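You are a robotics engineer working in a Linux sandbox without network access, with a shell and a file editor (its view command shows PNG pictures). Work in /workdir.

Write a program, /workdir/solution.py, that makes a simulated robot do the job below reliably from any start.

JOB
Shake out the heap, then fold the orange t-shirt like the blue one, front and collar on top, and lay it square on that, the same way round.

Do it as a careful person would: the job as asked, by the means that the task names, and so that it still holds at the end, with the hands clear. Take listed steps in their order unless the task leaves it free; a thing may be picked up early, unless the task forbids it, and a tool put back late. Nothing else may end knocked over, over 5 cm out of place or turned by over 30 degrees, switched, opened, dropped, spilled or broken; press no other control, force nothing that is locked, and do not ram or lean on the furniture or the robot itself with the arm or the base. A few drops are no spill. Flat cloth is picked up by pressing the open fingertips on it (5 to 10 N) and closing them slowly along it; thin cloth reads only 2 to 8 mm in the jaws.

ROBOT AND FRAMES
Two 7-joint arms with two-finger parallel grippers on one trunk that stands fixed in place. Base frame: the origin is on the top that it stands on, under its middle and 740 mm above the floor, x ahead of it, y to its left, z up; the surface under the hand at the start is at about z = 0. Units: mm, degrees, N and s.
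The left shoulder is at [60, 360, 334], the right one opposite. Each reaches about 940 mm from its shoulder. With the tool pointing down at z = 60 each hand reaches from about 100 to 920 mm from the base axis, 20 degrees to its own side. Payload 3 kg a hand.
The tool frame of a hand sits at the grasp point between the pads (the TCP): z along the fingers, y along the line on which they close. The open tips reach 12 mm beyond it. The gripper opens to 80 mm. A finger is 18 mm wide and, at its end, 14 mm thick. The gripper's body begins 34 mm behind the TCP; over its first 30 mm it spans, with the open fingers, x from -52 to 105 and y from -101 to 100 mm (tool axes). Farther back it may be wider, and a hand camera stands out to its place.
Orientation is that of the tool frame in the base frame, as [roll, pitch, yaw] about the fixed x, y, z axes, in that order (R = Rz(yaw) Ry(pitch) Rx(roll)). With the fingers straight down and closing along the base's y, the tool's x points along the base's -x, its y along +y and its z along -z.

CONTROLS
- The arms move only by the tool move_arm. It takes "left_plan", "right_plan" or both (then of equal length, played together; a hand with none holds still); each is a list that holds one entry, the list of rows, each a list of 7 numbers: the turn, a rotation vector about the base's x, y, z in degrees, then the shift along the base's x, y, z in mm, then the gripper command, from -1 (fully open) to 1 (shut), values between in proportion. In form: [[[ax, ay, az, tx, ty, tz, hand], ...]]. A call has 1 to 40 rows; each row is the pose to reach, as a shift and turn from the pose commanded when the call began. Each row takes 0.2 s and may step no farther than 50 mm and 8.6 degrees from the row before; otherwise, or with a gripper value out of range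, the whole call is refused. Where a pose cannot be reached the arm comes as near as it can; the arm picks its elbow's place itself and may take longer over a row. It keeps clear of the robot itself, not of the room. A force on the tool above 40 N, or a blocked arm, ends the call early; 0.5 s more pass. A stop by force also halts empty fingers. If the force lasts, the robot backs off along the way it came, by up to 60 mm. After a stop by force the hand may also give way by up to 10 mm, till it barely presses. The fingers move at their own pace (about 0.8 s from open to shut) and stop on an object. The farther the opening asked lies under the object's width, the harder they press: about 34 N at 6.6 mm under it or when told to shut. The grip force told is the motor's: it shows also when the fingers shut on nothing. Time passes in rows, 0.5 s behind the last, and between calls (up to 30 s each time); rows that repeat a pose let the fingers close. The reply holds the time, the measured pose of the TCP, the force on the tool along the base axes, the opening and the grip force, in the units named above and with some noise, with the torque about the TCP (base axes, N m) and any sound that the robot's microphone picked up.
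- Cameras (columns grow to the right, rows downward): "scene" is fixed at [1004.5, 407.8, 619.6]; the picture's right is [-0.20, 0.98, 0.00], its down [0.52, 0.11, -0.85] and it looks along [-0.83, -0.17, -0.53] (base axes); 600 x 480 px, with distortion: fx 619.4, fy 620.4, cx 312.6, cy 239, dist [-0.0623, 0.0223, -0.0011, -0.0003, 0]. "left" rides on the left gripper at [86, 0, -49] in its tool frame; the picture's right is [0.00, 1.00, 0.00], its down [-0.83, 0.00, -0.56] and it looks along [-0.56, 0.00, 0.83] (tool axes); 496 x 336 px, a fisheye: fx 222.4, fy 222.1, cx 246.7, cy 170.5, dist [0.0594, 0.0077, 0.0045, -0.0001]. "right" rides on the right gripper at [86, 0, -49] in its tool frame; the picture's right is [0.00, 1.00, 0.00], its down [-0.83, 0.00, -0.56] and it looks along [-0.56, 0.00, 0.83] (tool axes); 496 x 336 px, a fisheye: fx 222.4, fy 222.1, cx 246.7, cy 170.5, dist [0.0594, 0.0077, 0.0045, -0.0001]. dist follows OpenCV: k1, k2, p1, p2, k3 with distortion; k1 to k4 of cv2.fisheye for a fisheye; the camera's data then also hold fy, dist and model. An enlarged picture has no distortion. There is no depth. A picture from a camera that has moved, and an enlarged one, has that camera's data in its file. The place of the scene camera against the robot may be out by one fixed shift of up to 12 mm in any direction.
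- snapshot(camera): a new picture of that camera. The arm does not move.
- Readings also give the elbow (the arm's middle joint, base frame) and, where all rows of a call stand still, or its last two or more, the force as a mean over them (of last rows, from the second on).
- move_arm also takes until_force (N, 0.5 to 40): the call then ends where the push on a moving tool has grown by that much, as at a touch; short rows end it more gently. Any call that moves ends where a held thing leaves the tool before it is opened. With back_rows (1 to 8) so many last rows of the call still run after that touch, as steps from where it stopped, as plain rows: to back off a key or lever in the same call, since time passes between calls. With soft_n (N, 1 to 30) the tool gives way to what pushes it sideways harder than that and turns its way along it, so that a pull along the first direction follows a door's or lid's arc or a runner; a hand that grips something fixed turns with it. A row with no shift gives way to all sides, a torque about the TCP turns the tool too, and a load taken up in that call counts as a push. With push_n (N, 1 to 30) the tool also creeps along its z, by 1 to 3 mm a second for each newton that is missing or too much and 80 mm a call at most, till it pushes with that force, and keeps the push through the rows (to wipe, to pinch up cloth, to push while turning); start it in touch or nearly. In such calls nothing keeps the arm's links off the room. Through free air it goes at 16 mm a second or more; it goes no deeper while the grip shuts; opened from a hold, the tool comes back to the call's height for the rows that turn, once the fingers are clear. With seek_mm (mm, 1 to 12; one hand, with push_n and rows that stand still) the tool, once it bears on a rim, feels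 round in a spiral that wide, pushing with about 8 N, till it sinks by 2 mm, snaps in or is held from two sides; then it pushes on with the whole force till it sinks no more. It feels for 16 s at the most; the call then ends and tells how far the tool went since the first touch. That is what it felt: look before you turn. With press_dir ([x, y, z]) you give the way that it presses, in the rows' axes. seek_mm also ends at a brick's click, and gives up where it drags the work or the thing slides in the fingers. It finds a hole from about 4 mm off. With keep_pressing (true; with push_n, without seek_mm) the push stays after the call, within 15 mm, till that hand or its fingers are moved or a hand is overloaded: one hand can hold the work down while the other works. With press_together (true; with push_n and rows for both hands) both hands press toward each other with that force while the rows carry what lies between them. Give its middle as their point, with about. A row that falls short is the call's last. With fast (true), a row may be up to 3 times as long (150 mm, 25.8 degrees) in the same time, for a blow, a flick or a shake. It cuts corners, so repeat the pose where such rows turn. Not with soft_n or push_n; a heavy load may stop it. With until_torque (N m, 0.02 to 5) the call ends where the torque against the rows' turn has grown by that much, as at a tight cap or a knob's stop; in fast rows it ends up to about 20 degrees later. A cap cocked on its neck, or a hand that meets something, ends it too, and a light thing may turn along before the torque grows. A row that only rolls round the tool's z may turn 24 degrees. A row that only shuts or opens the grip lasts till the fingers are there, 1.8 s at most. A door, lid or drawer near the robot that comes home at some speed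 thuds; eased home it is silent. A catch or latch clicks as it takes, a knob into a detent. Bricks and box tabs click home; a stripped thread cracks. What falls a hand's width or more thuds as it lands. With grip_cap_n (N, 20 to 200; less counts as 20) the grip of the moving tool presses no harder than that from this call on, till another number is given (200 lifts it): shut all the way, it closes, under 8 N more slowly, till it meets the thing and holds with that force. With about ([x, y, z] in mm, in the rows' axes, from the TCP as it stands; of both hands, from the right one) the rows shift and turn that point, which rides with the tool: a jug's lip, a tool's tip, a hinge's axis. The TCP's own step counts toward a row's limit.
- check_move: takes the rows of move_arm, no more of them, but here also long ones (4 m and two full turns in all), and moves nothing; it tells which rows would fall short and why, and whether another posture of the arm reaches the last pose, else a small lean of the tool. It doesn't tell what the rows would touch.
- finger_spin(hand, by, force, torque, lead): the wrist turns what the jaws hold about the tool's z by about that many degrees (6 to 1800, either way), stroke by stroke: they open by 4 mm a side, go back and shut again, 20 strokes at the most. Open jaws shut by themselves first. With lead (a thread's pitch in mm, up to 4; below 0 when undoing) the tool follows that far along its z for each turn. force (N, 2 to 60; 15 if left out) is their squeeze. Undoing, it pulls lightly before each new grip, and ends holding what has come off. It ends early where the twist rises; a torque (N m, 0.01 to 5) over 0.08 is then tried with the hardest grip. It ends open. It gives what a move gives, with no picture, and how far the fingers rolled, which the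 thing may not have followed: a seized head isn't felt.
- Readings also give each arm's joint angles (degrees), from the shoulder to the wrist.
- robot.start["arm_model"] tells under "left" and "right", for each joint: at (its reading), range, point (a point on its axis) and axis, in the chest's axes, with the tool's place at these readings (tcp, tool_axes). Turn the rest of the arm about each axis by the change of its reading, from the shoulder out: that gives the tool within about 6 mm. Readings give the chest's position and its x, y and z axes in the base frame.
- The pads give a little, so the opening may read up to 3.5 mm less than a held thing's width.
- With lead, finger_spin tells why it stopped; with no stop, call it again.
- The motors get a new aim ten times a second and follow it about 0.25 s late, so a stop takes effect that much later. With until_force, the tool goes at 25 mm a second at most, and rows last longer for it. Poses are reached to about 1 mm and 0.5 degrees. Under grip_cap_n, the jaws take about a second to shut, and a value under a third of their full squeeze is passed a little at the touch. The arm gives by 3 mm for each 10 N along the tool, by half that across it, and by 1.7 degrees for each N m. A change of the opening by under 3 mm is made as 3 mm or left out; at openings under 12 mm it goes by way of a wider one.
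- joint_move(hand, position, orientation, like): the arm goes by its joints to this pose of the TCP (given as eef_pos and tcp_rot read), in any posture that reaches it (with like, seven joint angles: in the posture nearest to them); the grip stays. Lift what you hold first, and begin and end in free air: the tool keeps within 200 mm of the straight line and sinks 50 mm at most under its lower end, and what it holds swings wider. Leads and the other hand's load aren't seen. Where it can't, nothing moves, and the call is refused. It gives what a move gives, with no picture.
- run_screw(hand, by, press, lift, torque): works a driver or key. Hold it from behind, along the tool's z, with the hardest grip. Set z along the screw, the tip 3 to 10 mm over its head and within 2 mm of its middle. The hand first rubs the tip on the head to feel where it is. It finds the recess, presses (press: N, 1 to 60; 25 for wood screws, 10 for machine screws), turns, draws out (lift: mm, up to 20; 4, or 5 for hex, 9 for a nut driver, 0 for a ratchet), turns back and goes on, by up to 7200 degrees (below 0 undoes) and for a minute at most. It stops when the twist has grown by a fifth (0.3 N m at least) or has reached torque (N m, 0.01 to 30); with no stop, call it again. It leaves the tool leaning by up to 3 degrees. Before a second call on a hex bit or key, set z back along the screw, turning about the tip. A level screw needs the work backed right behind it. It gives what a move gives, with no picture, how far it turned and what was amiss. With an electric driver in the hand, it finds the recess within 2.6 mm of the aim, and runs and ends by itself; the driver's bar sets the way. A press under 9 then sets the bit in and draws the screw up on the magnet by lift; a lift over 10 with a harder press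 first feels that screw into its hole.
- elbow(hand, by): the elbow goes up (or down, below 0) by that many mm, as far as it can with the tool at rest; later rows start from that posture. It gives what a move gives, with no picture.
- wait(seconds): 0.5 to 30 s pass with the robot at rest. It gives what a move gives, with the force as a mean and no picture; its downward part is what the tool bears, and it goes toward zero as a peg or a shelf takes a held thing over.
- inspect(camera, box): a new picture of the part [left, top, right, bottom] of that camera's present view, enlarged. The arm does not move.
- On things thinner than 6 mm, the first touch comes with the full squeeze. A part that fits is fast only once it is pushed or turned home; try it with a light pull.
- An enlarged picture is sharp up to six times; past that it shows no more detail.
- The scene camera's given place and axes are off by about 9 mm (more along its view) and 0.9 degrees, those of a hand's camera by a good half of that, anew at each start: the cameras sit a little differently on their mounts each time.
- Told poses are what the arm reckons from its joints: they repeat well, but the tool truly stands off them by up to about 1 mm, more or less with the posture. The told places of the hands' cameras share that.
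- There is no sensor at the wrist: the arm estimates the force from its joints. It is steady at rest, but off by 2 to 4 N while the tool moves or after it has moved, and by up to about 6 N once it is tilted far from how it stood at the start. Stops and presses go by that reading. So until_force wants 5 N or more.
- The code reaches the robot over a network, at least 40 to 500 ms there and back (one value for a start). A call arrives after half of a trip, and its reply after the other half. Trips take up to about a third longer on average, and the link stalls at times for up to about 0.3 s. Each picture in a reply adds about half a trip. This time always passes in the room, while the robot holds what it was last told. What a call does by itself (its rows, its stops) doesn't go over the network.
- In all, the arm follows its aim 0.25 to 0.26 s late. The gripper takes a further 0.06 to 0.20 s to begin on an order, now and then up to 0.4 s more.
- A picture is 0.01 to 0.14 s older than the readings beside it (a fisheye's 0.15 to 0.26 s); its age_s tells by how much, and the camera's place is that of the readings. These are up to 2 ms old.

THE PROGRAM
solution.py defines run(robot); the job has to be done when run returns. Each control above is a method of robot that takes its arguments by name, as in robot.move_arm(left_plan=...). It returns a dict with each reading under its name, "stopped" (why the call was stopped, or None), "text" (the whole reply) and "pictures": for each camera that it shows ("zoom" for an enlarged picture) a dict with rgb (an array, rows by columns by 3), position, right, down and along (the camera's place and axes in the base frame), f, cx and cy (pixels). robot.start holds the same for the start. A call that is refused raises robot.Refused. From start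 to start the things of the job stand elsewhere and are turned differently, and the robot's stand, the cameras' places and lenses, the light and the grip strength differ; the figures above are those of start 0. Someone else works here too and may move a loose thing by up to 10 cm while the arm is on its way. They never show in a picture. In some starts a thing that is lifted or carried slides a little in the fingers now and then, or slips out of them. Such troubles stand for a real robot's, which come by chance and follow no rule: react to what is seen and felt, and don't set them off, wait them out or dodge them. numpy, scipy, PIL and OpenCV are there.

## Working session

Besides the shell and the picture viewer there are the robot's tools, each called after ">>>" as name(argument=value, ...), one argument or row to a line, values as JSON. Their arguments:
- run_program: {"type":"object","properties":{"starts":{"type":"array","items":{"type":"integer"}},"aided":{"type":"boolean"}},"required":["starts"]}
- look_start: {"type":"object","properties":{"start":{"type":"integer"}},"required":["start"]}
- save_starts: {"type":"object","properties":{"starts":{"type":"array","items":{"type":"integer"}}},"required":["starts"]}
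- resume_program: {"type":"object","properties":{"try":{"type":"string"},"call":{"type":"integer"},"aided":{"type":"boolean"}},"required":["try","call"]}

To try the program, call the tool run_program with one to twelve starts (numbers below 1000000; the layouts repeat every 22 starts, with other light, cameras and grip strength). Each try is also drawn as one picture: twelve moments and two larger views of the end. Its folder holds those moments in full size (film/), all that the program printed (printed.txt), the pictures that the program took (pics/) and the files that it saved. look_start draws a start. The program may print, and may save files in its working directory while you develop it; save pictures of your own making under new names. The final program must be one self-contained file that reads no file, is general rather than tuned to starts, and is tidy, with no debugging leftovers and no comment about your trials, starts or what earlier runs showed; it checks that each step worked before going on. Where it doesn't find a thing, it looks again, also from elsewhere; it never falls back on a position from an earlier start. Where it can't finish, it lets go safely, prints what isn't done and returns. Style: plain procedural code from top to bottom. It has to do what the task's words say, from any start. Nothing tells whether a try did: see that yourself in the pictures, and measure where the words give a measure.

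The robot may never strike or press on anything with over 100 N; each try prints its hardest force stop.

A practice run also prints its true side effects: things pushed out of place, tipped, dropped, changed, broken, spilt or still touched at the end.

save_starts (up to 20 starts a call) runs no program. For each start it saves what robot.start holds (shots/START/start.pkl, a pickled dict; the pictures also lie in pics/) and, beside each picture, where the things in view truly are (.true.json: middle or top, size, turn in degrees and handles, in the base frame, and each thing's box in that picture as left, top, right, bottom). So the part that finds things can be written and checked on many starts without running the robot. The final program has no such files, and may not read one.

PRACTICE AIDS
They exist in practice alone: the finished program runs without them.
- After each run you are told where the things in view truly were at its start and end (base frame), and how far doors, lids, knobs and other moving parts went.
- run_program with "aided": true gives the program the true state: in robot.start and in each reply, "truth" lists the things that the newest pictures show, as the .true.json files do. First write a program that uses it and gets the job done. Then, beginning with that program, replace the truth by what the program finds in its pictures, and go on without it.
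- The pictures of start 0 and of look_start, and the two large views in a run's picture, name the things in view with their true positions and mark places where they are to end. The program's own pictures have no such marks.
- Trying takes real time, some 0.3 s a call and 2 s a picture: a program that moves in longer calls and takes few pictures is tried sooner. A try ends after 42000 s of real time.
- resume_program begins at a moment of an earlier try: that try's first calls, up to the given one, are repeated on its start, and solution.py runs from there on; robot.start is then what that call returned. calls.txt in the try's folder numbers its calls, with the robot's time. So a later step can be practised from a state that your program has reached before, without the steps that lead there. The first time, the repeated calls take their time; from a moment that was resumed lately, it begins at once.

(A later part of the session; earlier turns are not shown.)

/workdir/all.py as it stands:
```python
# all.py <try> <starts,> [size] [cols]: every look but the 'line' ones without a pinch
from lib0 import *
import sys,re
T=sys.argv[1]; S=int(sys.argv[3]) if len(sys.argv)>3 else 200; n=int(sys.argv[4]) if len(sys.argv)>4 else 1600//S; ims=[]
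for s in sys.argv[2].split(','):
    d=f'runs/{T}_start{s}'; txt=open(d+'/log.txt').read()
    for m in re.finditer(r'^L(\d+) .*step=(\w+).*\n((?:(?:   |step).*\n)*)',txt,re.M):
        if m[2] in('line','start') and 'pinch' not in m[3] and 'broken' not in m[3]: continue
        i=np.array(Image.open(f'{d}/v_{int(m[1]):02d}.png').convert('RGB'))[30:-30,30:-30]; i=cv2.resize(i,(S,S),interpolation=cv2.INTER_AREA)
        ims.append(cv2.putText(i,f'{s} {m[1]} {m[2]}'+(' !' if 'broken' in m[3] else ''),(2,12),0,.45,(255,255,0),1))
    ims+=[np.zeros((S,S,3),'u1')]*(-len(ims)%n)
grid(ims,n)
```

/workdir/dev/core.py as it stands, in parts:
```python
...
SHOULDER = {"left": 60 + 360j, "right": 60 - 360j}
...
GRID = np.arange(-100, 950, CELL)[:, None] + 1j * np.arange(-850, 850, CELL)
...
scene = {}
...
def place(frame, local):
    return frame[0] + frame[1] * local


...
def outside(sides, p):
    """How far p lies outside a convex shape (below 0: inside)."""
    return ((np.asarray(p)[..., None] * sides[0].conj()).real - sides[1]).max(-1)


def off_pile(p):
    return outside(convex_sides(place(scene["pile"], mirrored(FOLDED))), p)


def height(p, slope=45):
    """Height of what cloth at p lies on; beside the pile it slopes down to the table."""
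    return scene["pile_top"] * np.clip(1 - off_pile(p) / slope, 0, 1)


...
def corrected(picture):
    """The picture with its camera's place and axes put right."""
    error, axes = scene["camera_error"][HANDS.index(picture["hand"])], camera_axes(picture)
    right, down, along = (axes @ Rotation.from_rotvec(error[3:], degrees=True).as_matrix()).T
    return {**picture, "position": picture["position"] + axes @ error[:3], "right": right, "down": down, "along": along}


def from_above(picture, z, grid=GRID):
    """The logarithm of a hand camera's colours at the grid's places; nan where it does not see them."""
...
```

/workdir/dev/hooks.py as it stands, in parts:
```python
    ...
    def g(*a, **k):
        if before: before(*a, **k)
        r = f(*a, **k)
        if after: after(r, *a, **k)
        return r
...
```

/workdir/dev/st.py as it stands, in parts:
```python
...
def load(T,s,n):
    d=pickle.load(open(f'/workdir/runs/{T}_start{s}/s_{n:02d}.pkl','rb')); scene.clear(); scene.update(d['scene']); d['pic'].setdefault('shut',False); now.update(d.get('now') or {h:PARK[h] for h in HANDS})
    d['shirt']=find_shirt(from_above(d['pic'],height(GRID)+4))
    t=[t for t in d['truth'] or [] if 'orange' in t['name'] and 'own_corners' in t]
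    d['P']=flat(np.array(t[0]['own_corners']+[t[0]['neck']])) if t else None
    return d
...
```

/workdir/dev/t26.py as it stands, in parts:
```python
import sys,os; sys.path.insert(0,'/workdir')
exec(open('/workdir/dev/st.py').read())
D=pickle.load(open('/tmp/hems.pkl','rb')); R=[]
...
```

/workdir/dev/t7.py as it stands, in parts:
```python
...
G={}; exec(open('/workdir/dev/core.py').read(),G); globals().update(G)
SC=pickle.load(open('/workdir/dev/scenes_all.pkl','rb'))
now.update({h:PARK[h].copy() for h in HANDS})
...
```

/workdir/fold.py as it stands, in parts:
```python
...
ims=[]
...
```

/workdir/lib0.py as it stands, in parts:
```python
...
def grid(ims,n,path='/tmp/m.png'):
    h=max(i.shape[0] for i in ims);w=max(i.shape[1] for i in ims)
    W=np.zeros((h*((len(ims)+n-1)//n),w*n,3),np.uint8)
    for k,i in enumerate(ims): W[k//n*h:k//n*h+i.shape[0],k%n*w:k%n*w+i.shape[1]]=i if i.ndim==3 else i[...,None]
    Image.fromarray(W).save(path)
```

View /tmp/m1.png

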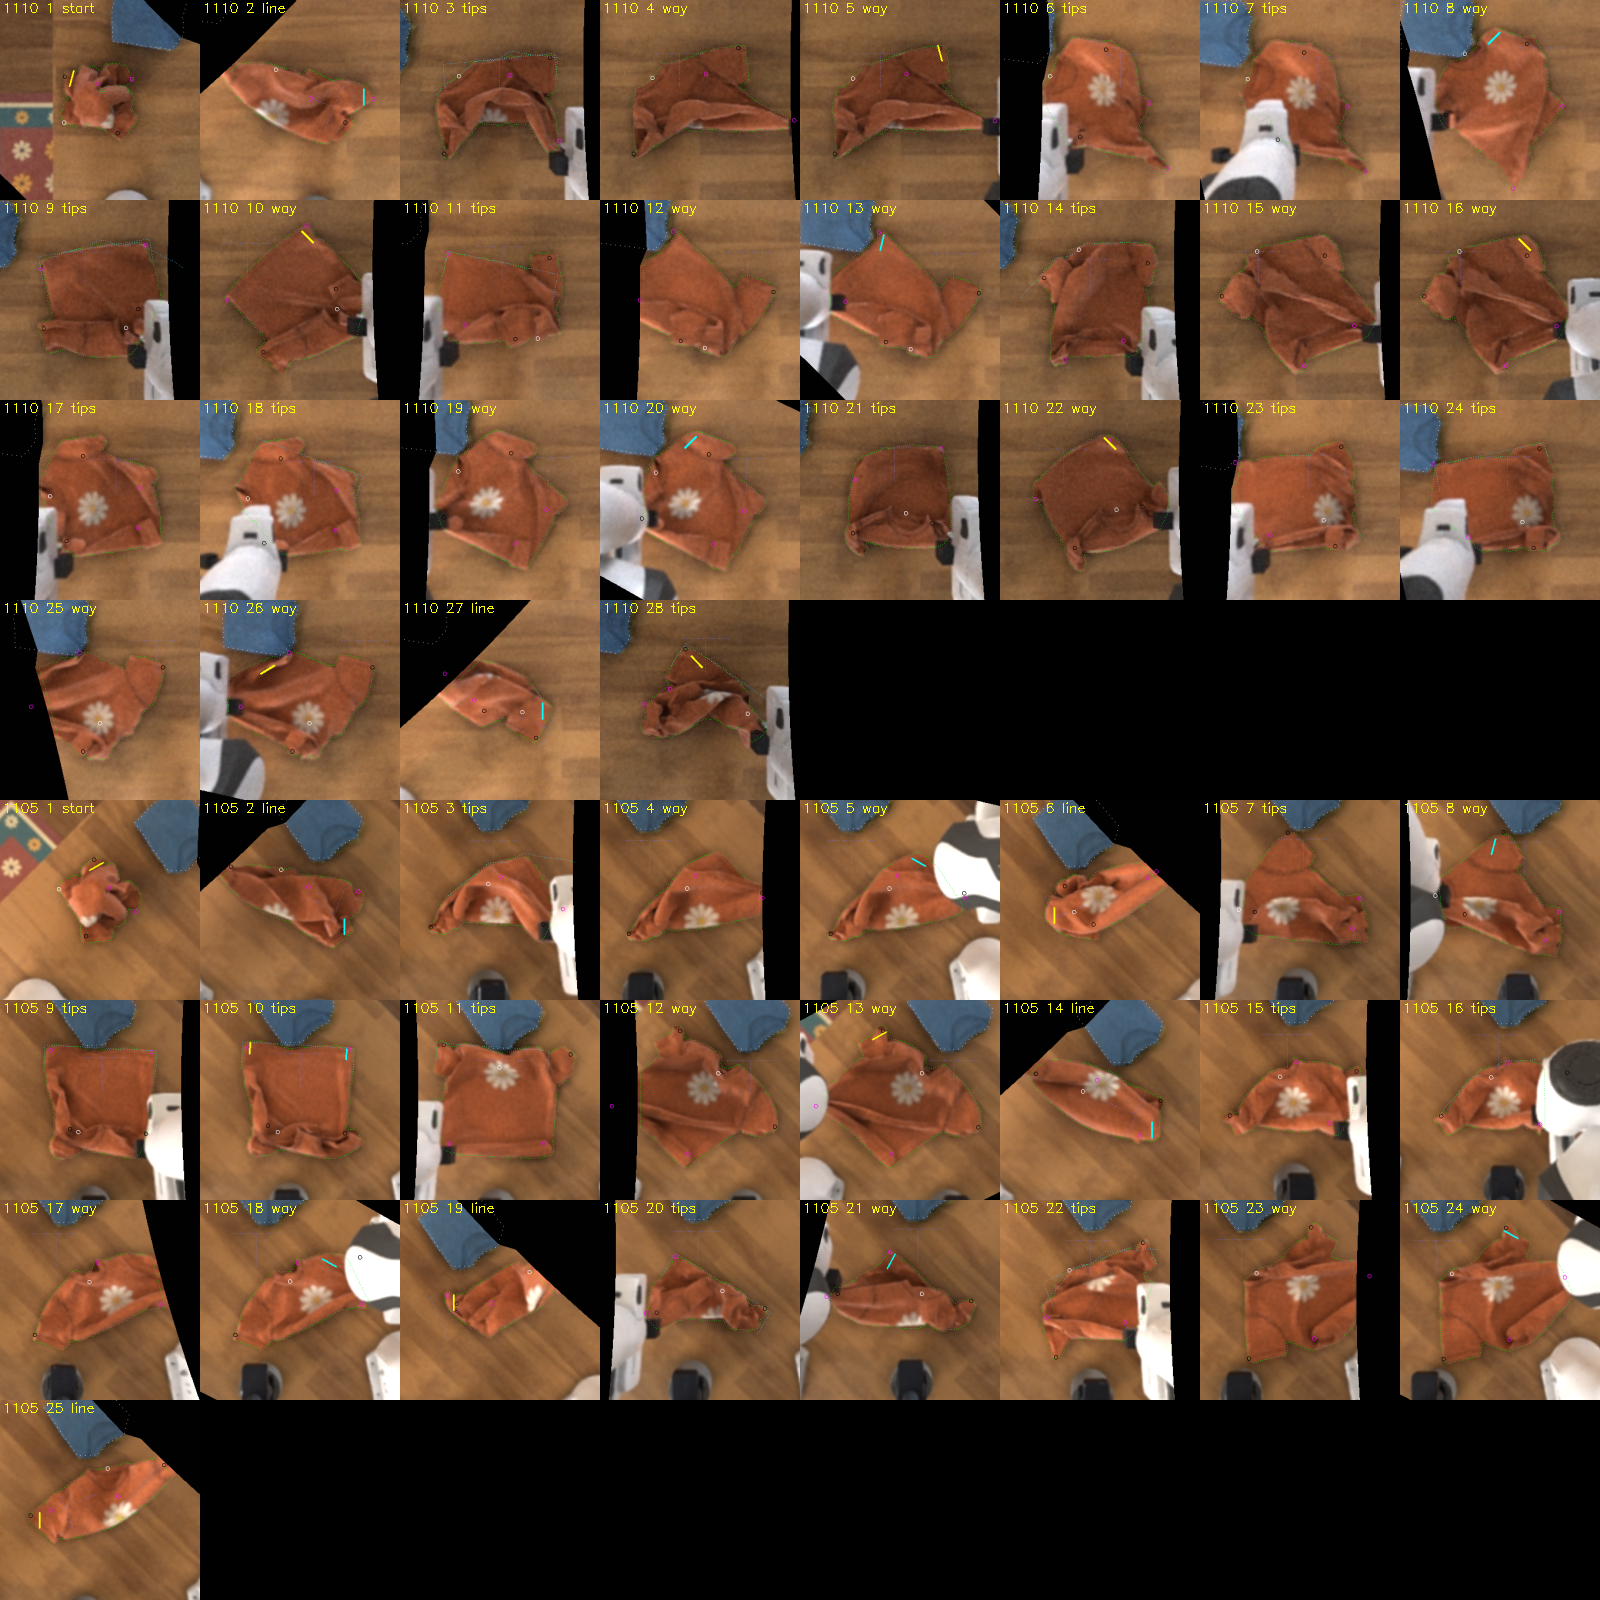

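View /tmp/m.png

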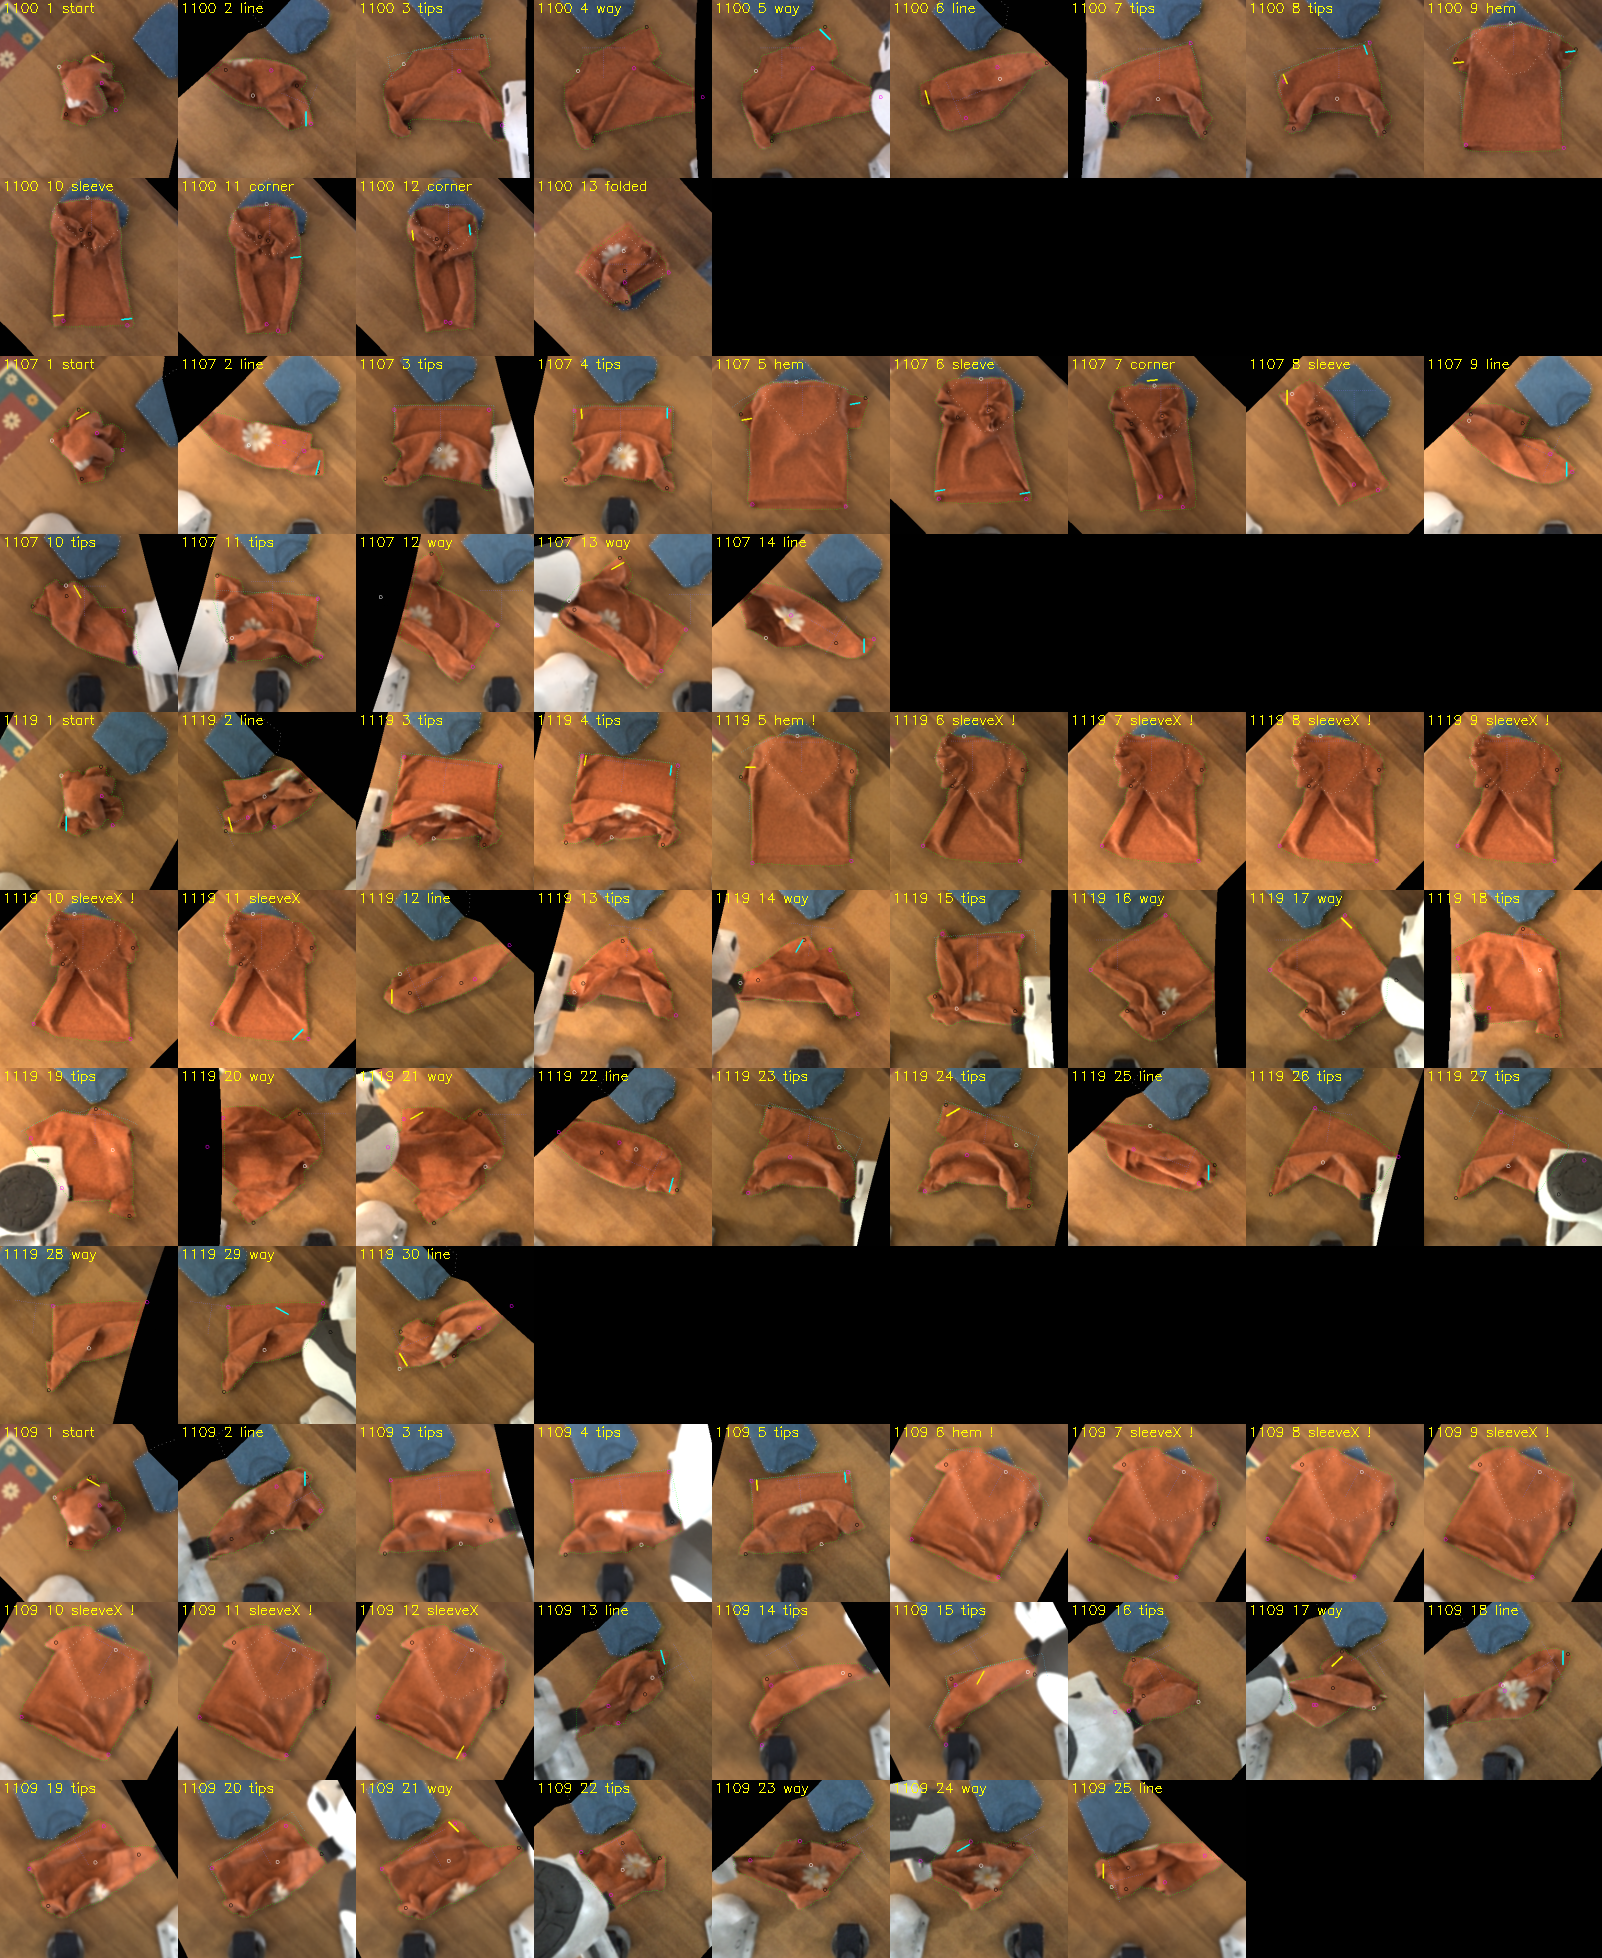

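```bash
cd /workdir && sed -n '/^def lay_by_tips/,$p' dev/parts_s2/5_spread.py; sed -n '/^def advance/,/^def run/p' dev/parts_s2/6_fold.py; ./brief.sh 038 0 | grep ==; ./brief.sh 032 0 | grep ==;  ./brief.sh 029 0 | grep ==
```

```text
def lay_by_tips(span, keeper=None, changes=2):
    """Lays out what hangs below the two held tips; below both sleeves that is the hem.

    The keeper holds on while the other hand looks for a better tip and changes over to it.
    """
    frame, laid, cost = toward_trunk(190)
    cost += crowding(frame, [12 + 150j, -90 + 170j, -190 + 170j]) + pair_cost(frame, -30 + 128j)
    lay = shake_and_lay(HANDS, frame, laid, cost, TIPS_DROP, (span, min(span, 260)))
    if keeper:
        free = OTHER[keeper]
        set_down([free])
        shirt = glance(place(lay, -70 + 70j * SIDE[free]))
        if shirt and not flat_hem(shirt, lay):
            top = free_sleeve(shirt, lay)
            if top and top[1] == SIDE[free] and sleeve(shirt, *top)[0] == free and abs(top[0][1] - lay[1]) > 0.27:
                take([free], *sleeve(shirt, *top)[1])
                return lay_by_tips(TIPS_SPAN)
            if not top and changes:
                take([free], *just_inside(shirt, outermost(shirt, lay, -40 + 40j * SIDE[free], 1, 150)))
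                return lay_by_tips(250, free, changes - 1)
    set_down(shut_hands())
    scene["lay"] = "by two tips", lay


def hem_lays():
    """Candidates for a lay by the hem: frames, lengths and costs. Only where room is short may the neck reach onto the pile."""
    frame, laid, cost = toward_trunk(HEM_DROP - 16)
    cost += crowding(frame, [-55, 8 + 72j, -35 + 195j, -90 + 230j, -170 + 195j, -250 + 145j]) + pair_cost(frame, -45 + 72j)
    cost += sum(np.minimum(*(awkward(h, place(frame, -102 + s)) for h in HANDS)) for s in (160j, -160j))
    return frame, laid, cost + 1.3 * over(30 - off_pile(frame[0])) + 1.5 * over(245 - laid)


def lay_by_hem(grips, inward):
    """Takes the hem's corners and lays the shirt out with its collar away from the robot.

    What finds no room before the trunk is laid back over the shirt.
    """
    pinch(grips, 30, inward)
    lay = shake_and_lay(HANDS, *hem_lays(), HEM_DROP, (HEM_SPAN, HEM_SPAN), 0.1)
    along = local(lay, flat(now["left"] + now["right"]) / 2).real
    rest = HEM_DROP + along
    if rest > 90:
        way = place(lay, along + (rest - 90) * np.array([0, 0.7, 1]))
        go(holding(HANDS, way, 45 + (rest - 90) * np.array([1, 0.7, 0]), pair_angle(1j * lay[1]), HEM_SPAN))
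    set_down(HANDS)
    scene["lay"] = "by the hem", lay


def take(hands, spot, inward):
    """Pinches this spot across the inward direction with the first of these hands that has room; gives that hand."""
    angles = 90 + np.arange(-120, 121, 15)
    for h in hands:
        grips = holding([h], spot, 0, angles)
        spare = pinch_room(grips, 40)
        k = np.argmax(np.minimum(spare, 20) - abs(angles - 90) / 30 + 5 * abs((heading(angles) / inward).real))
        if spare[k] > 0:
            pinch({h: grips[h][k]}, 40)
            return h
    raise RuntimeError("the shirt is out of reach")


def just_inside(shirt, tip):
    """A spot on the cloth just inside this point of its outline, and the direction that leads there."""
    inward = unit(GRID[shirt["mask"] & (abs(GRID - tip) < 45)].mean() - tip)
    return tip + 24 * inward, inward


def outermost(shirt, frame, around, outward, within):
    """The outline's outermost point near this place of the frame."""
    points = local(frame, shirt["edge"][0])
    return shirt["edge"][0][np.argmax((points / outward).real - 100 * over(abs(points - around) - within))]


def best_fit(shirt, model, directions):
    frame = fits(shirt["edge"], model, directions, 1)[0]
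    return matched(shirt["edge"], model, frame).mean(), frame


def face_up(shirt, around):
    return np.sum(abs(shirt["print"] - around) < 70) * CELL**2 > 1000


def flat_hem(shirt, lay):
    """The grips for the hem's corners and their inward direction, if the hem lies flat there; else None."""
    share, frame = best_fit(shirt, pattern(HEM), lay[1] * heading(np.arange(-24, 25, 3)))
    left, right = (outermost(shirt, frame, 143j * side, 1 + 1j * side, 50) - frame[1] * (38 + 18j * side) for side in (1, -1))
    if share > 0.75 and area(shirt["mask"]) > 52000:
        return holding(HANDS, (left + right) / 2, 0, pair_angle(left - right), abs(left - right)), 1j * unit(left - right)
    return None


def sleeve(shirt, frame, side):
    """The hand that has to take this sleeve for the shirt to end face down, and where to take it."""
    hand = "left" if (side > 0) != face_up(shirt, place(frame, -145)) else "right"
    return hand, just_inside(shirt, outermost(shirt, frame, -110 + 190j * side, 1j * side, 80))


def free_sleeve(shirt, lay):
    """Where a shoulder with its sleeve lies flat: the frame of the shirt's top and the side of that sleeve; else None."""
    model, found = pattern(TOP + SLEEVE), []
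    for side in (1, -1):
        shown = part_of(model, side * model[0].imag > -100)
        found.append((*best_fit(shirt, shown, lay[1] * heading(-side * np.arange(-5, 71, 3))), side))
    share, frame, side = max(found, key=lambda f: f[0])
    return (frame, side) if share > 0.7 and abs(np.angle(frame[1] / lay[1], deg=True)) < 56 else None


def spread(h, owner, doubt=40):
    """Passes the shirt on till it hangs by a true tip in the owner's hand; then lays it out by that and the lowest tip.

    From a true tip the shirt is longest. The more doubt there is about the hold, the more length is asked for.
    """
    for passes in range(5):
        line = lay_in_line(h)
        for held in (True, False):
            shirt = glance(line[0])
            if shirt is None:
                raise RuntimeError("the shirt is out of sight")
            tip = outermost(shirt, line, -80, 1, 220)
            beyond = local(line, tip).real
            if held and h == owner and beyond > 12 + doubt - 15 * passes**2:
                take([OTHER[h]], *just_inside(shirt, tip))
                return lay_by_tips(min(330 + beyond, TIPS_SPAN), owner)
            if held:
                set_down([h])
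        owner = OTHER[owner]
        h = take([owner, OTHER[owner]], *just_inside(shirt, tip))
    raise RuntimeError("the shirt stays tangled")


def spread_by_sleeve(shirt, frame, sides):
    owner, where = min((sleeve(shirt, frame, side) for side in sides), key=lambda s: awkward(s[0], s[1][0]))
    spread(take([owner, OTHER[owner]], *where), owner, 0)


def spread_by_tip(shirt, merit):
    """Spreads the shirt from the point of its outline with the most merit that can be taken well."""
    points = shirt["edge"][0]
    unsound = over(outside(scene["table"], points) + 30) + over(25 - off_pile(points))
    unsound += np.minimum(*(awkward(h, points) for h in HANDS))
    luck = now["dice"].uniform(0, 1 + 40 * scene["hitches"], len(points))
    spot, inward = just_inside(shirt, points[np.argmax(merit - unsound + luck)])
    h = take(sorted(HANDS, key=lambda h: awkward(h, spot) + abs(spot - SHOULDER[h]) / 20), spot, inward)
    spread(h, h)


def spread_further(shirt, lay):
    """Goes on from a lay by two tips: to the hem if that lies flat, else toward a hold on both sleeves."""
    hem = flat_hem(shirt, lay)
    if hem and pinch_room(hem[0], 30, hem[1]) > -3:
        return lay_by_hem(*hem)
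    if top := free_sleeve(shirt, lay):
        return spread_by_sleeve(shirt, top[0], top[1:])
    return spread_by_tip(shirt, local(lay, shirt["edge"][0]).real)


def advance():
    """Looks at the shirt and does the next step. True once it lies folded on the pile."""
    if shut_hands():
        return spread(shut_hands()[0], shut_hands()[0])
    shirt = look() if scene["shirt"] is not None else None
    if shirt is None:
        scene["shirt"] = survey(now["dice"].uniform(-12, 12) if "camera_error" in scene else 0)
        return False
    how, frame = scene["lay"]
    if how == "by two tips" and scene["hitches"] < 2:
        return spread_further(shirt, frame)
    if how == "by the hem" and scene["hitches"] < 2:
        frame, ready = top_of(shirt, frame)
        if not ready:
            return spread_by_sleeve(shirt, frame, (1, -1))
        how = "face down"
        scene.update(lay=(how, frame), folds=0)
    if how == "face down" and fold(shirt, frame):
        return False
    if how == "folded" and (frame := folded_frame(shirt)):
        return off_target(frame) < 20 or carry(shirt, frame)
    return spread_by_tip(shirt, abs(shirt["edge"][0] - shirt["middle"]))


def run(robot):
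== 176 (L0): start line line line tips tips tipsX line line line tips tipsX line line line tips tips tipsX line line line tips tips  end t=534 c=214 real=3890
== 177 (L1): start line line line tips tips line tips tipsX line line line line line tips tips hem sleeve corner  end t=545 c=210 real=3508
== 179 (L3): start line line line lineX lineX line tips tips hem sleeve folded  end t=338 c=143 real=2520
== 180 (L4): start line line line tips tipsX line line line tips tips line tips tips hem line tips tips  end t=456 c=177 real=3670
== 183 (L7): start line tips tips hem sleeve corner foldedX line tips tipsX line tips tips hem sleeve corner  end t=546 c=233 real=3511
== 185 (L9): start line line line tips tipsX tipsX line line line tips tips line tips tips hem sleeve sleeve foldedX foldedX foldedX foldedX line line line line line tips  end t=629 c=280 real=3958
== 187 (L11): start line line line tips tips line tips tips hem sleeve corner folded  end t=332 c=150 real=2269
== 190 (L14): start line line line tips tips line tips tips hem sleeve corner foldedX foldedX line tips  end t=406 c=184 real=2491
== 193 (L17): start line line line line line tips tips line line line line line tips tips tipsX line line line tips  end t=454 c=184 real=3621
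== 195 (L19): start line line line tips tips hem line tips tips hem sleeve corner folded  end t=442 c=173 real=2979
== 206 (L8): start line line line tips tips tips hem line tips tips hem line tips tips  end t=410 c=167 real=3170
== 213 (L15): start line line line tips tips line tips tips hem line tips tipsX tipsX line line line tips  end t=457 c=174 real=3634
== 296 (L10): start line tips tips hem sleeve folded line tips tips line tips tips hem line line line tips  end t=503 c=203 real=3132
== 66 (L0): start line line line tips tips line tips tips hem sleeve folded foldedX foldedX line line line line line tips  end t=467 c=224 real=3110
== 67 (L1): start line line line tips tips line tips tips hem sleeve folded line tips tips line tips  end t=407 c=190 real=2620
== 68 (L2): start line line line line line tips tips hem line line line tips tips line line line line line line line line  end t=422 c=192 real=2797
== 69 (L3): start line line line line line line line tips tips line tips tips hem line tips tips hem line tips  end t=475 c=206 real=3233
== 71 (L5): start line line line tips tips line tips tips line tips tips line tips tips hem line tips  end t=429 c=183 real=2850
== 72 (L6): start line line line tips tips line tips tips hem sleeve folded foldedX line line line tips  end t=398 c=185 real=2670
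== 73 (L7): start line tips tips hem line tips tips hem sleeve sleeve folded line line line line line tips  end t=482 c=217 real=3187
== 75 (L9): start line line line tips tips line line line line line line lineX line line line line line tips  end t=382 c=169 real=2599
== 78 (L12): start line line line tips tips line line line tips tips line tips tips line line line tips tips line tips  end t=413 c=188 real=3063
== 80 (L14): start line line line tips tips line tips tipsX tipsX line tips tips hem sleeve sleeve folded  end t=503 c=230 real=3094
== 85 (L19): start line line line tips tips line tips tips line tips tips hem sleeve sleeve folded line tips  end t=428 c=201 real=3126
== 274 (L10): start line line line tips tips line tips tips hem sleeve sleeveX line tips tips line tips  end t=372 c=170 real=2843
== 44 (L0): start line line line tips tips line tips tips hem sleeve sleeveX line tips tips line line line tips  end t=446 c=198 real=3575
== 45 (L1): start line line line line line tips tips hem line tips tips hem sleeve sleeveX line tips  end t=412 c=187 real=3067
== 46 (L2): start line line line tips tips hem sleeve foldedX line tips tips hem sleeve  end t=382 c=165 real=2480
== 47 (L3): start line line line tips tips line tips tips line line line tips tips hem sleeve  end t=393 c=173 real=3332
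== 49 (L5): start line line line tips tips line tips tips line tips tips hem sleeve  end t=379 c=155 real=2466
== 50 (L6): start line line line tips tips line tips tips hem sleeve sleeveX line tips tips hem sleeve  end t=396 c=189 real=2914
== 51 (L7): start line line line tips tips line line line tips tips line line line tips tips tipsX line line line tips  end t=434 c=190 real=3490
== 53 (L9): start line line line tips tips hem line tips tips line line line tips tips line line line tips  end t=405 c=194 real=3374
== 56 (L12): start startX startX startX startX startX startX startX startX startX startX startX startX startX startX startX  end t=368 c=188 real=3568
== 58 (L14): start line line line tips tips line line line tips tips hem line tips tips  end t=383 c=167 real=3097
== 63 (L19): start line line line tips tips hem sleeveX sleeveX line tips tips line tips tips line tips tips line tips  end t=385 c=190 real=3200
```

```bash
cd /workdir && cat > dev/t30.py <<'E'
import sys; sys.path.insert(0,'/workdir')
from lib0 import grid
exec(open('/workdir/dev/st.py').read())
SC=pickle.load(open('/workdir/dev/scenes_all.pkl','rb')); ims=[]
for L in sorted(SC):
    scene.update(SC[L]); g=GRID[::2,::2][:, 30:310]
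    im=np.zeros(g.shape+(3,),'u1'); im[outside(scene['table'],g)<0]=(150,110,70); im[off_pile(g)<0]=(60,90,160)
    for s in SHOULDER.values(): im[abs(g-s)<105]=220; im[abs(abs(g-s)-310)<3]=(0,200,0); im[abs(abs(g-s)-780)<3]=(0,120,0)
    im[abs(g)<55]=40; im[abs(g-place(scene['pile'],70))<14]=255
    im[(abs(g.real%100)<2)&(abs(g.imag%100)<2)]=255
    ims.append(cv2.putText(im[::-1,::-1].copy(),str(L),(3,14),0,.5,(255,255,0),1))
grid(ims,5)
E
python3 dev/t30.py && cp /tmp/m.png /tmp/m1.png && python3 fold.py 039 1100 320 && echo ok; grep -A14 'step=hem' runs/039_start1100/log.txt | cut -c1-260 | head -60; tail -22 runs/039_start1100/log.txt | cut -c1-300
```

```text
ok
L9 t=207 c=98 real=1355 step=hem mid (387,3) area 104 print 0 whole True held []
   fit 87 0.85 (574,30)@6
   top (4,30)@6 True [[142, 162, 143], [160, 193, 190]]
   widths [[142, 162, 143, 126, 132, 138, 143, 151, 155, 153, 93], [160, 193, 190, 162, 146, 145, 142, 139, 135, 135, 134]] [[[-373, -135, 6], [-335, 143, 20], [-88, 145, 5], [-96, -199, 1], [-1, -21, 44], [-168, -7, 19]]]
   pinch t=218 c=102 l[463, 145, 15, -174, 0, 0] op 3.0 [z16.3 F1 [z16.2 F3
   release t=220 c=103 l[476, 29, 72, -174, 0, 0] op 2.9
   pinch t=236 c=109 r[492, -148, 15, 6, 0, 0] op 2.6 [z15.9 F1 [z15.6 F-0
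   release t=238 c=110 r[475, 11, 72, 6, 0, 0] op 2.6
L10 t=246 c=115 real=1507 step=sleeve mid (379,8) area 73 print 0 whole True held []
   widths [[96, 97, 83, 91, 97, 100, 106, 111, 117, 120, 93], [98, 100, 104, 101, 98, 100, 104, 103, 108, 110, 111]] [[[-375, -94, 23], [-343, 87, 9], [-91, 9, 54], [-103, -14, 51], [1, -20, 43], [-171, -4, 28]]]
   pinch t=258 c=119 l[240, 80, 15, -174, 0, 0] op 4.8 [z16.3 F3 [z16.3 F4
   release t=260 c=120 l[245, 30, 30, -174, 0, 0] op 4.5
   pinch t=277 c=126 r[228, -88, 14, 6, 0, 0] op 4.5 [z15.3 F2 [z15.2 F2
   release t=279 c=127 r[223, -48, 30, 6, 0, 0] op 4.5
L11 t=288 c=132 real=1694 step=corner mid (396,9) area 63 print 0 whole True held []
   widths [[96, 97, 83, 91, 97, 100, 106, 111, 117, 120, 93], [98, 100, 104, 101, 98, 100, 104, 103, 108, 110, 111]] [[[-375, -94, 23], [-343, 87, 9], [-91, 9, 54], [-103, -14, 51], [1, -20, 43], [-171, -4, 28]]]
   pinch t=258 c=119 l[240, 80, 15, -174, 0, 0] op 4.8 [z16.3 F3 [z16.3 F4
   release t=260 c=120 l[245, 30, 30, -174, 0, 0] op 4.5
   pinch t=277 c=126 r[228, -88, 14, 6, 0, 0] op 4.5 [z15.3 F2 [z15.2 F2
   release t=279 c=127 r[223, -48, 30, 6, 0, 0] op 4.5
L11 t=288 c=132 real=1694 step=corner mid (396,9) area 63 print 0 whole True held []
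   widths [[99, 97, 85, 86, 89, 87, 85, 86, 84, 80, 78], [98, 100, 107, 104, 103, 100, 92, 81, 68, 62, 51]] [[[-365, -15, 30], [-343, 17, 6], [-93, 9, 54], [-105, -14, 50], [0, -20, 43], [-172, -3, 29]]]
   pinch t=309 c=140 r[421, -60, 16, 6, 0, 0] op 2.2 [z17.7 F5 [z18.0 F4 [z17.8 F4 [z17.9 F2
   release t=311 c=141 r[418, -34, 54, 6, 0, 0] op 2.1
   pile (541,2)@-136 [([542.0, 0.0, 30.0], 134.0)]
   blue at (542,0) [134.0]
L12 t=320 c=146 real=1871 step=corner mid (391,10) area 60 print 0 whole True held []
   widths [[89, 97, 83, 86, 92, 90, 85, 86, 84, 77, 76], [98, 105, 102, 89, 85, 90, 82, 81, 75, 72, 66]] [[[-345, 0, 14], [-342, 13, 6], [-103, 13, 53], [-126, -10, 49], [-12, -27, 44], [-176, -1, 26]]]
   pinch t=338 c=153 l[467, 101, 16, -85, -1, 10] op 4.0 r[482, -63, 58, 95, 1, -10] op 3.5 [z17.5 F1 [z16.6 F1 [z58.7 F3 STOP [z58.5 F4
   hang [[[61, 64, 82], [36, 1, 149], [39, -58, 420], [4, 6, 346], [-51, 32, 345], [4, 2, 288]]]
   release t=350 c=159 l[471, 56, 82, -47, -10, 11] op 3.5 r[592, -71, 82, 133, 10, -11] op 2.1
L13 t=359 c=166 real=2180 step=folded mid (562,13) area 33 print 1625 whole True held []
   folded None size 192 206
   true [[[80, 91, 23], [15, -20, 59], [58, -54, 57], [-9, 3, 52], [-52, 40, 62], [-22, 3, 56]]] [([542.0, 0.0, 30.0], 134.0)] (542,2)@-137
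   shape [([[-93, -96, 59], [43, -90, 44], [83, 91, 33], [-93, 98, 59]], 104.0, 0.29)]
time limit
end t=359 c=167 real=2181
```

View /tmp/m1.png

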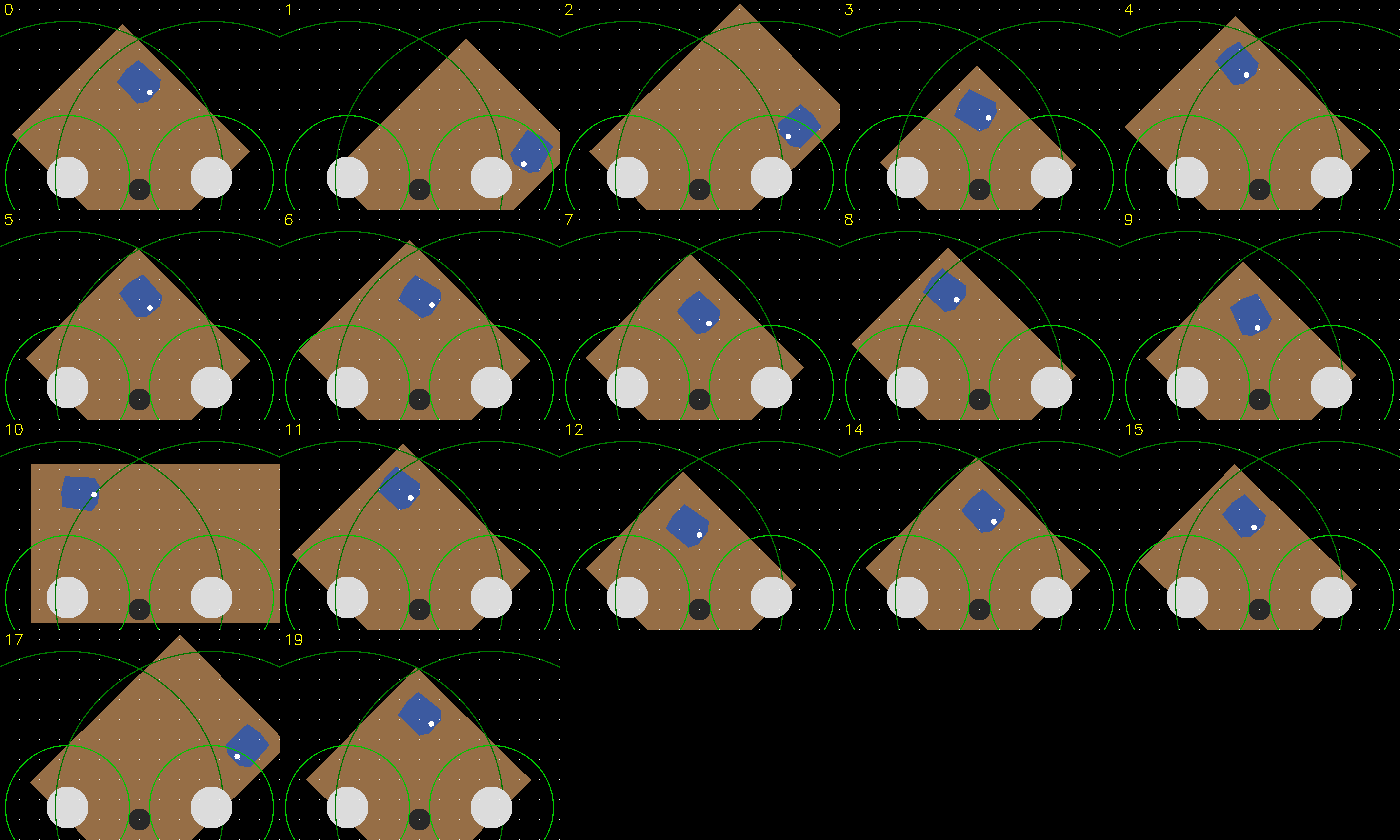

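View /tmp/m.png

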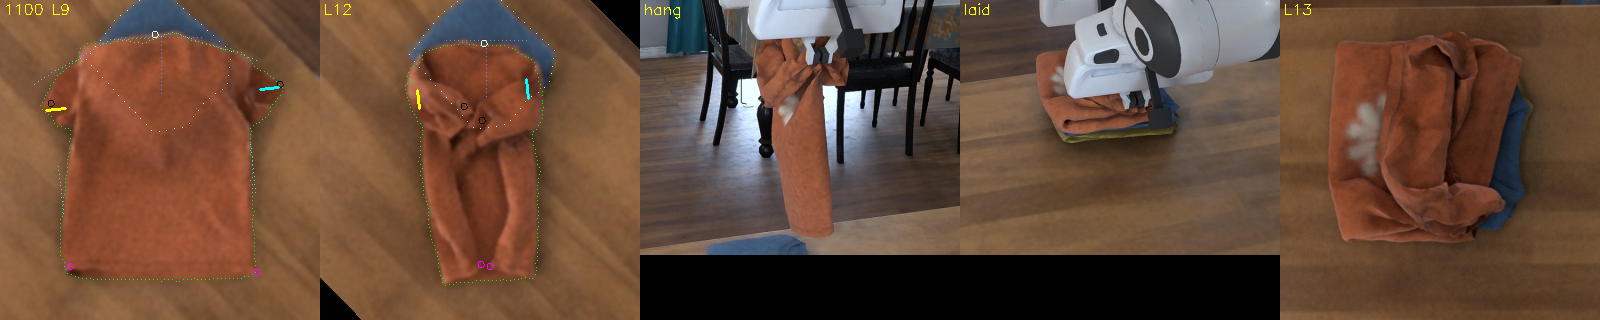

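```bash
cd /workdir && cat > dev/t31.py <<'E'
import sys; sys.path.insert(0,'/workdir')
from lib0 import grid
exec(open('/workdir/dev/st.py').read())
ims=[]
for f in sorted(glob.glob('/workdir/runs/039_*/m_*.pkl')):
    d=pickle.load(open(f,'rb')); scene.clear(); scene.update(d['scene']); lay=d['frame']
    g=place(lay,-330-280j+2*(np.arange(200)[:,None]+1j*np.arange(280)))
    for p in d['pics']:
        ims.append(cv2.putText(cv2.resize(p['rgb'],(280,200)),f[-18:],(3,14),0,.5,(255,255,0),1))
        ims.append(np.clip(np.exp(np.nan_to_num(from_above(corrected(p),height(g)+4,g)))*1.3,0,255).astype('u1')[::-1,::-1].copy())
grid(ims,4)
E
python3 dev/t31.py && cp /tmp/m.png /tmp/m1.png && python3 all.py 039 1112,1114,1101 178 9 && echo ok; tail -22 runs/039_start1112/log.txt | cut -c1-220
```

```text
ok
   fit 61 0.71 (271,-88)@32
   made way l[204, 52, 85, -60, 0, 0] op 5.2
   pile (411,56)@-126 [([415.0, 55.0, 30.0], 143.0), ([418.0, 45.0, 10.0], 140.0)]
L13 t=298 c=137 real=2573 step=way mid (209,-90) area 26 print 0 whole True held ['left']
   pinch t=308 c=141 r[233, -97, 22, 75, 0, 0] op 4.9 [z23.1 F5 STOP [z22.5 F6
   laid tips (298,-10)@30 130 span 200 off pile 27 t=317 c=144 l[135, 12, 175, -60, 20, -9] op 5.2 r[235, -162, 175, 120, 13, 4] op 4.6
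L14 t=327 c=150 real=2874 step=tips mid (223,-136) area 23 print 625 whole True held ['right']
   fit 70 0.51 (225,-80)@42
   fit 61 0.46 (217,-63)@38
   made way r[328, -362, 85, 120, 14, 0] op 4.6
L15 t=333 c=154 real=2918 step=way mid (263,-258) area 15 print 0 whole True held ['right']
step broken off: the right hand holds no cloth
   recover t=367 c=168 l[460, 570, 341, -50, 0, 0] op 34.2 r[355, -236, 17, 90, 0, 0] op 40.0 ['[z15.3 F-1', '[z14.3 F-1', '[z15.7 F-2', '[z13.7 F-2', '[z15.7 F-1', '[z13.6 F-1']
L16 t=373 c=174 real=2969 step=wayX None
L17 t=376 c=177 real=2971 step=wayX None
L18 t=378 c=180 real=2974 step=wayX None
survey t=399 c=195 None ('(416,58)@-127', 41, [551.0, 257.0, 257.0, 431.0], [[0.2, 1.7, 0.6, 0.1, -0.1, 0.6], [-0.2, 3.8, -5.8, 0.3, 0.4, -0.2]])
   variant {'LAST_Z': 40}
survey t=428 c=210 None ('(415,58)@-127', 40, [547.0, 257.0, 257.0, 430.0], [[1.3, 3.8, 3.0, 0.3, -0.1, 0.7], [2.1, 6.1, -4.5, 0.5, 0.3, -0.3]])
   variant {'LAST_Z': 40}
time limit
end t=428 c=210 real=3022
```

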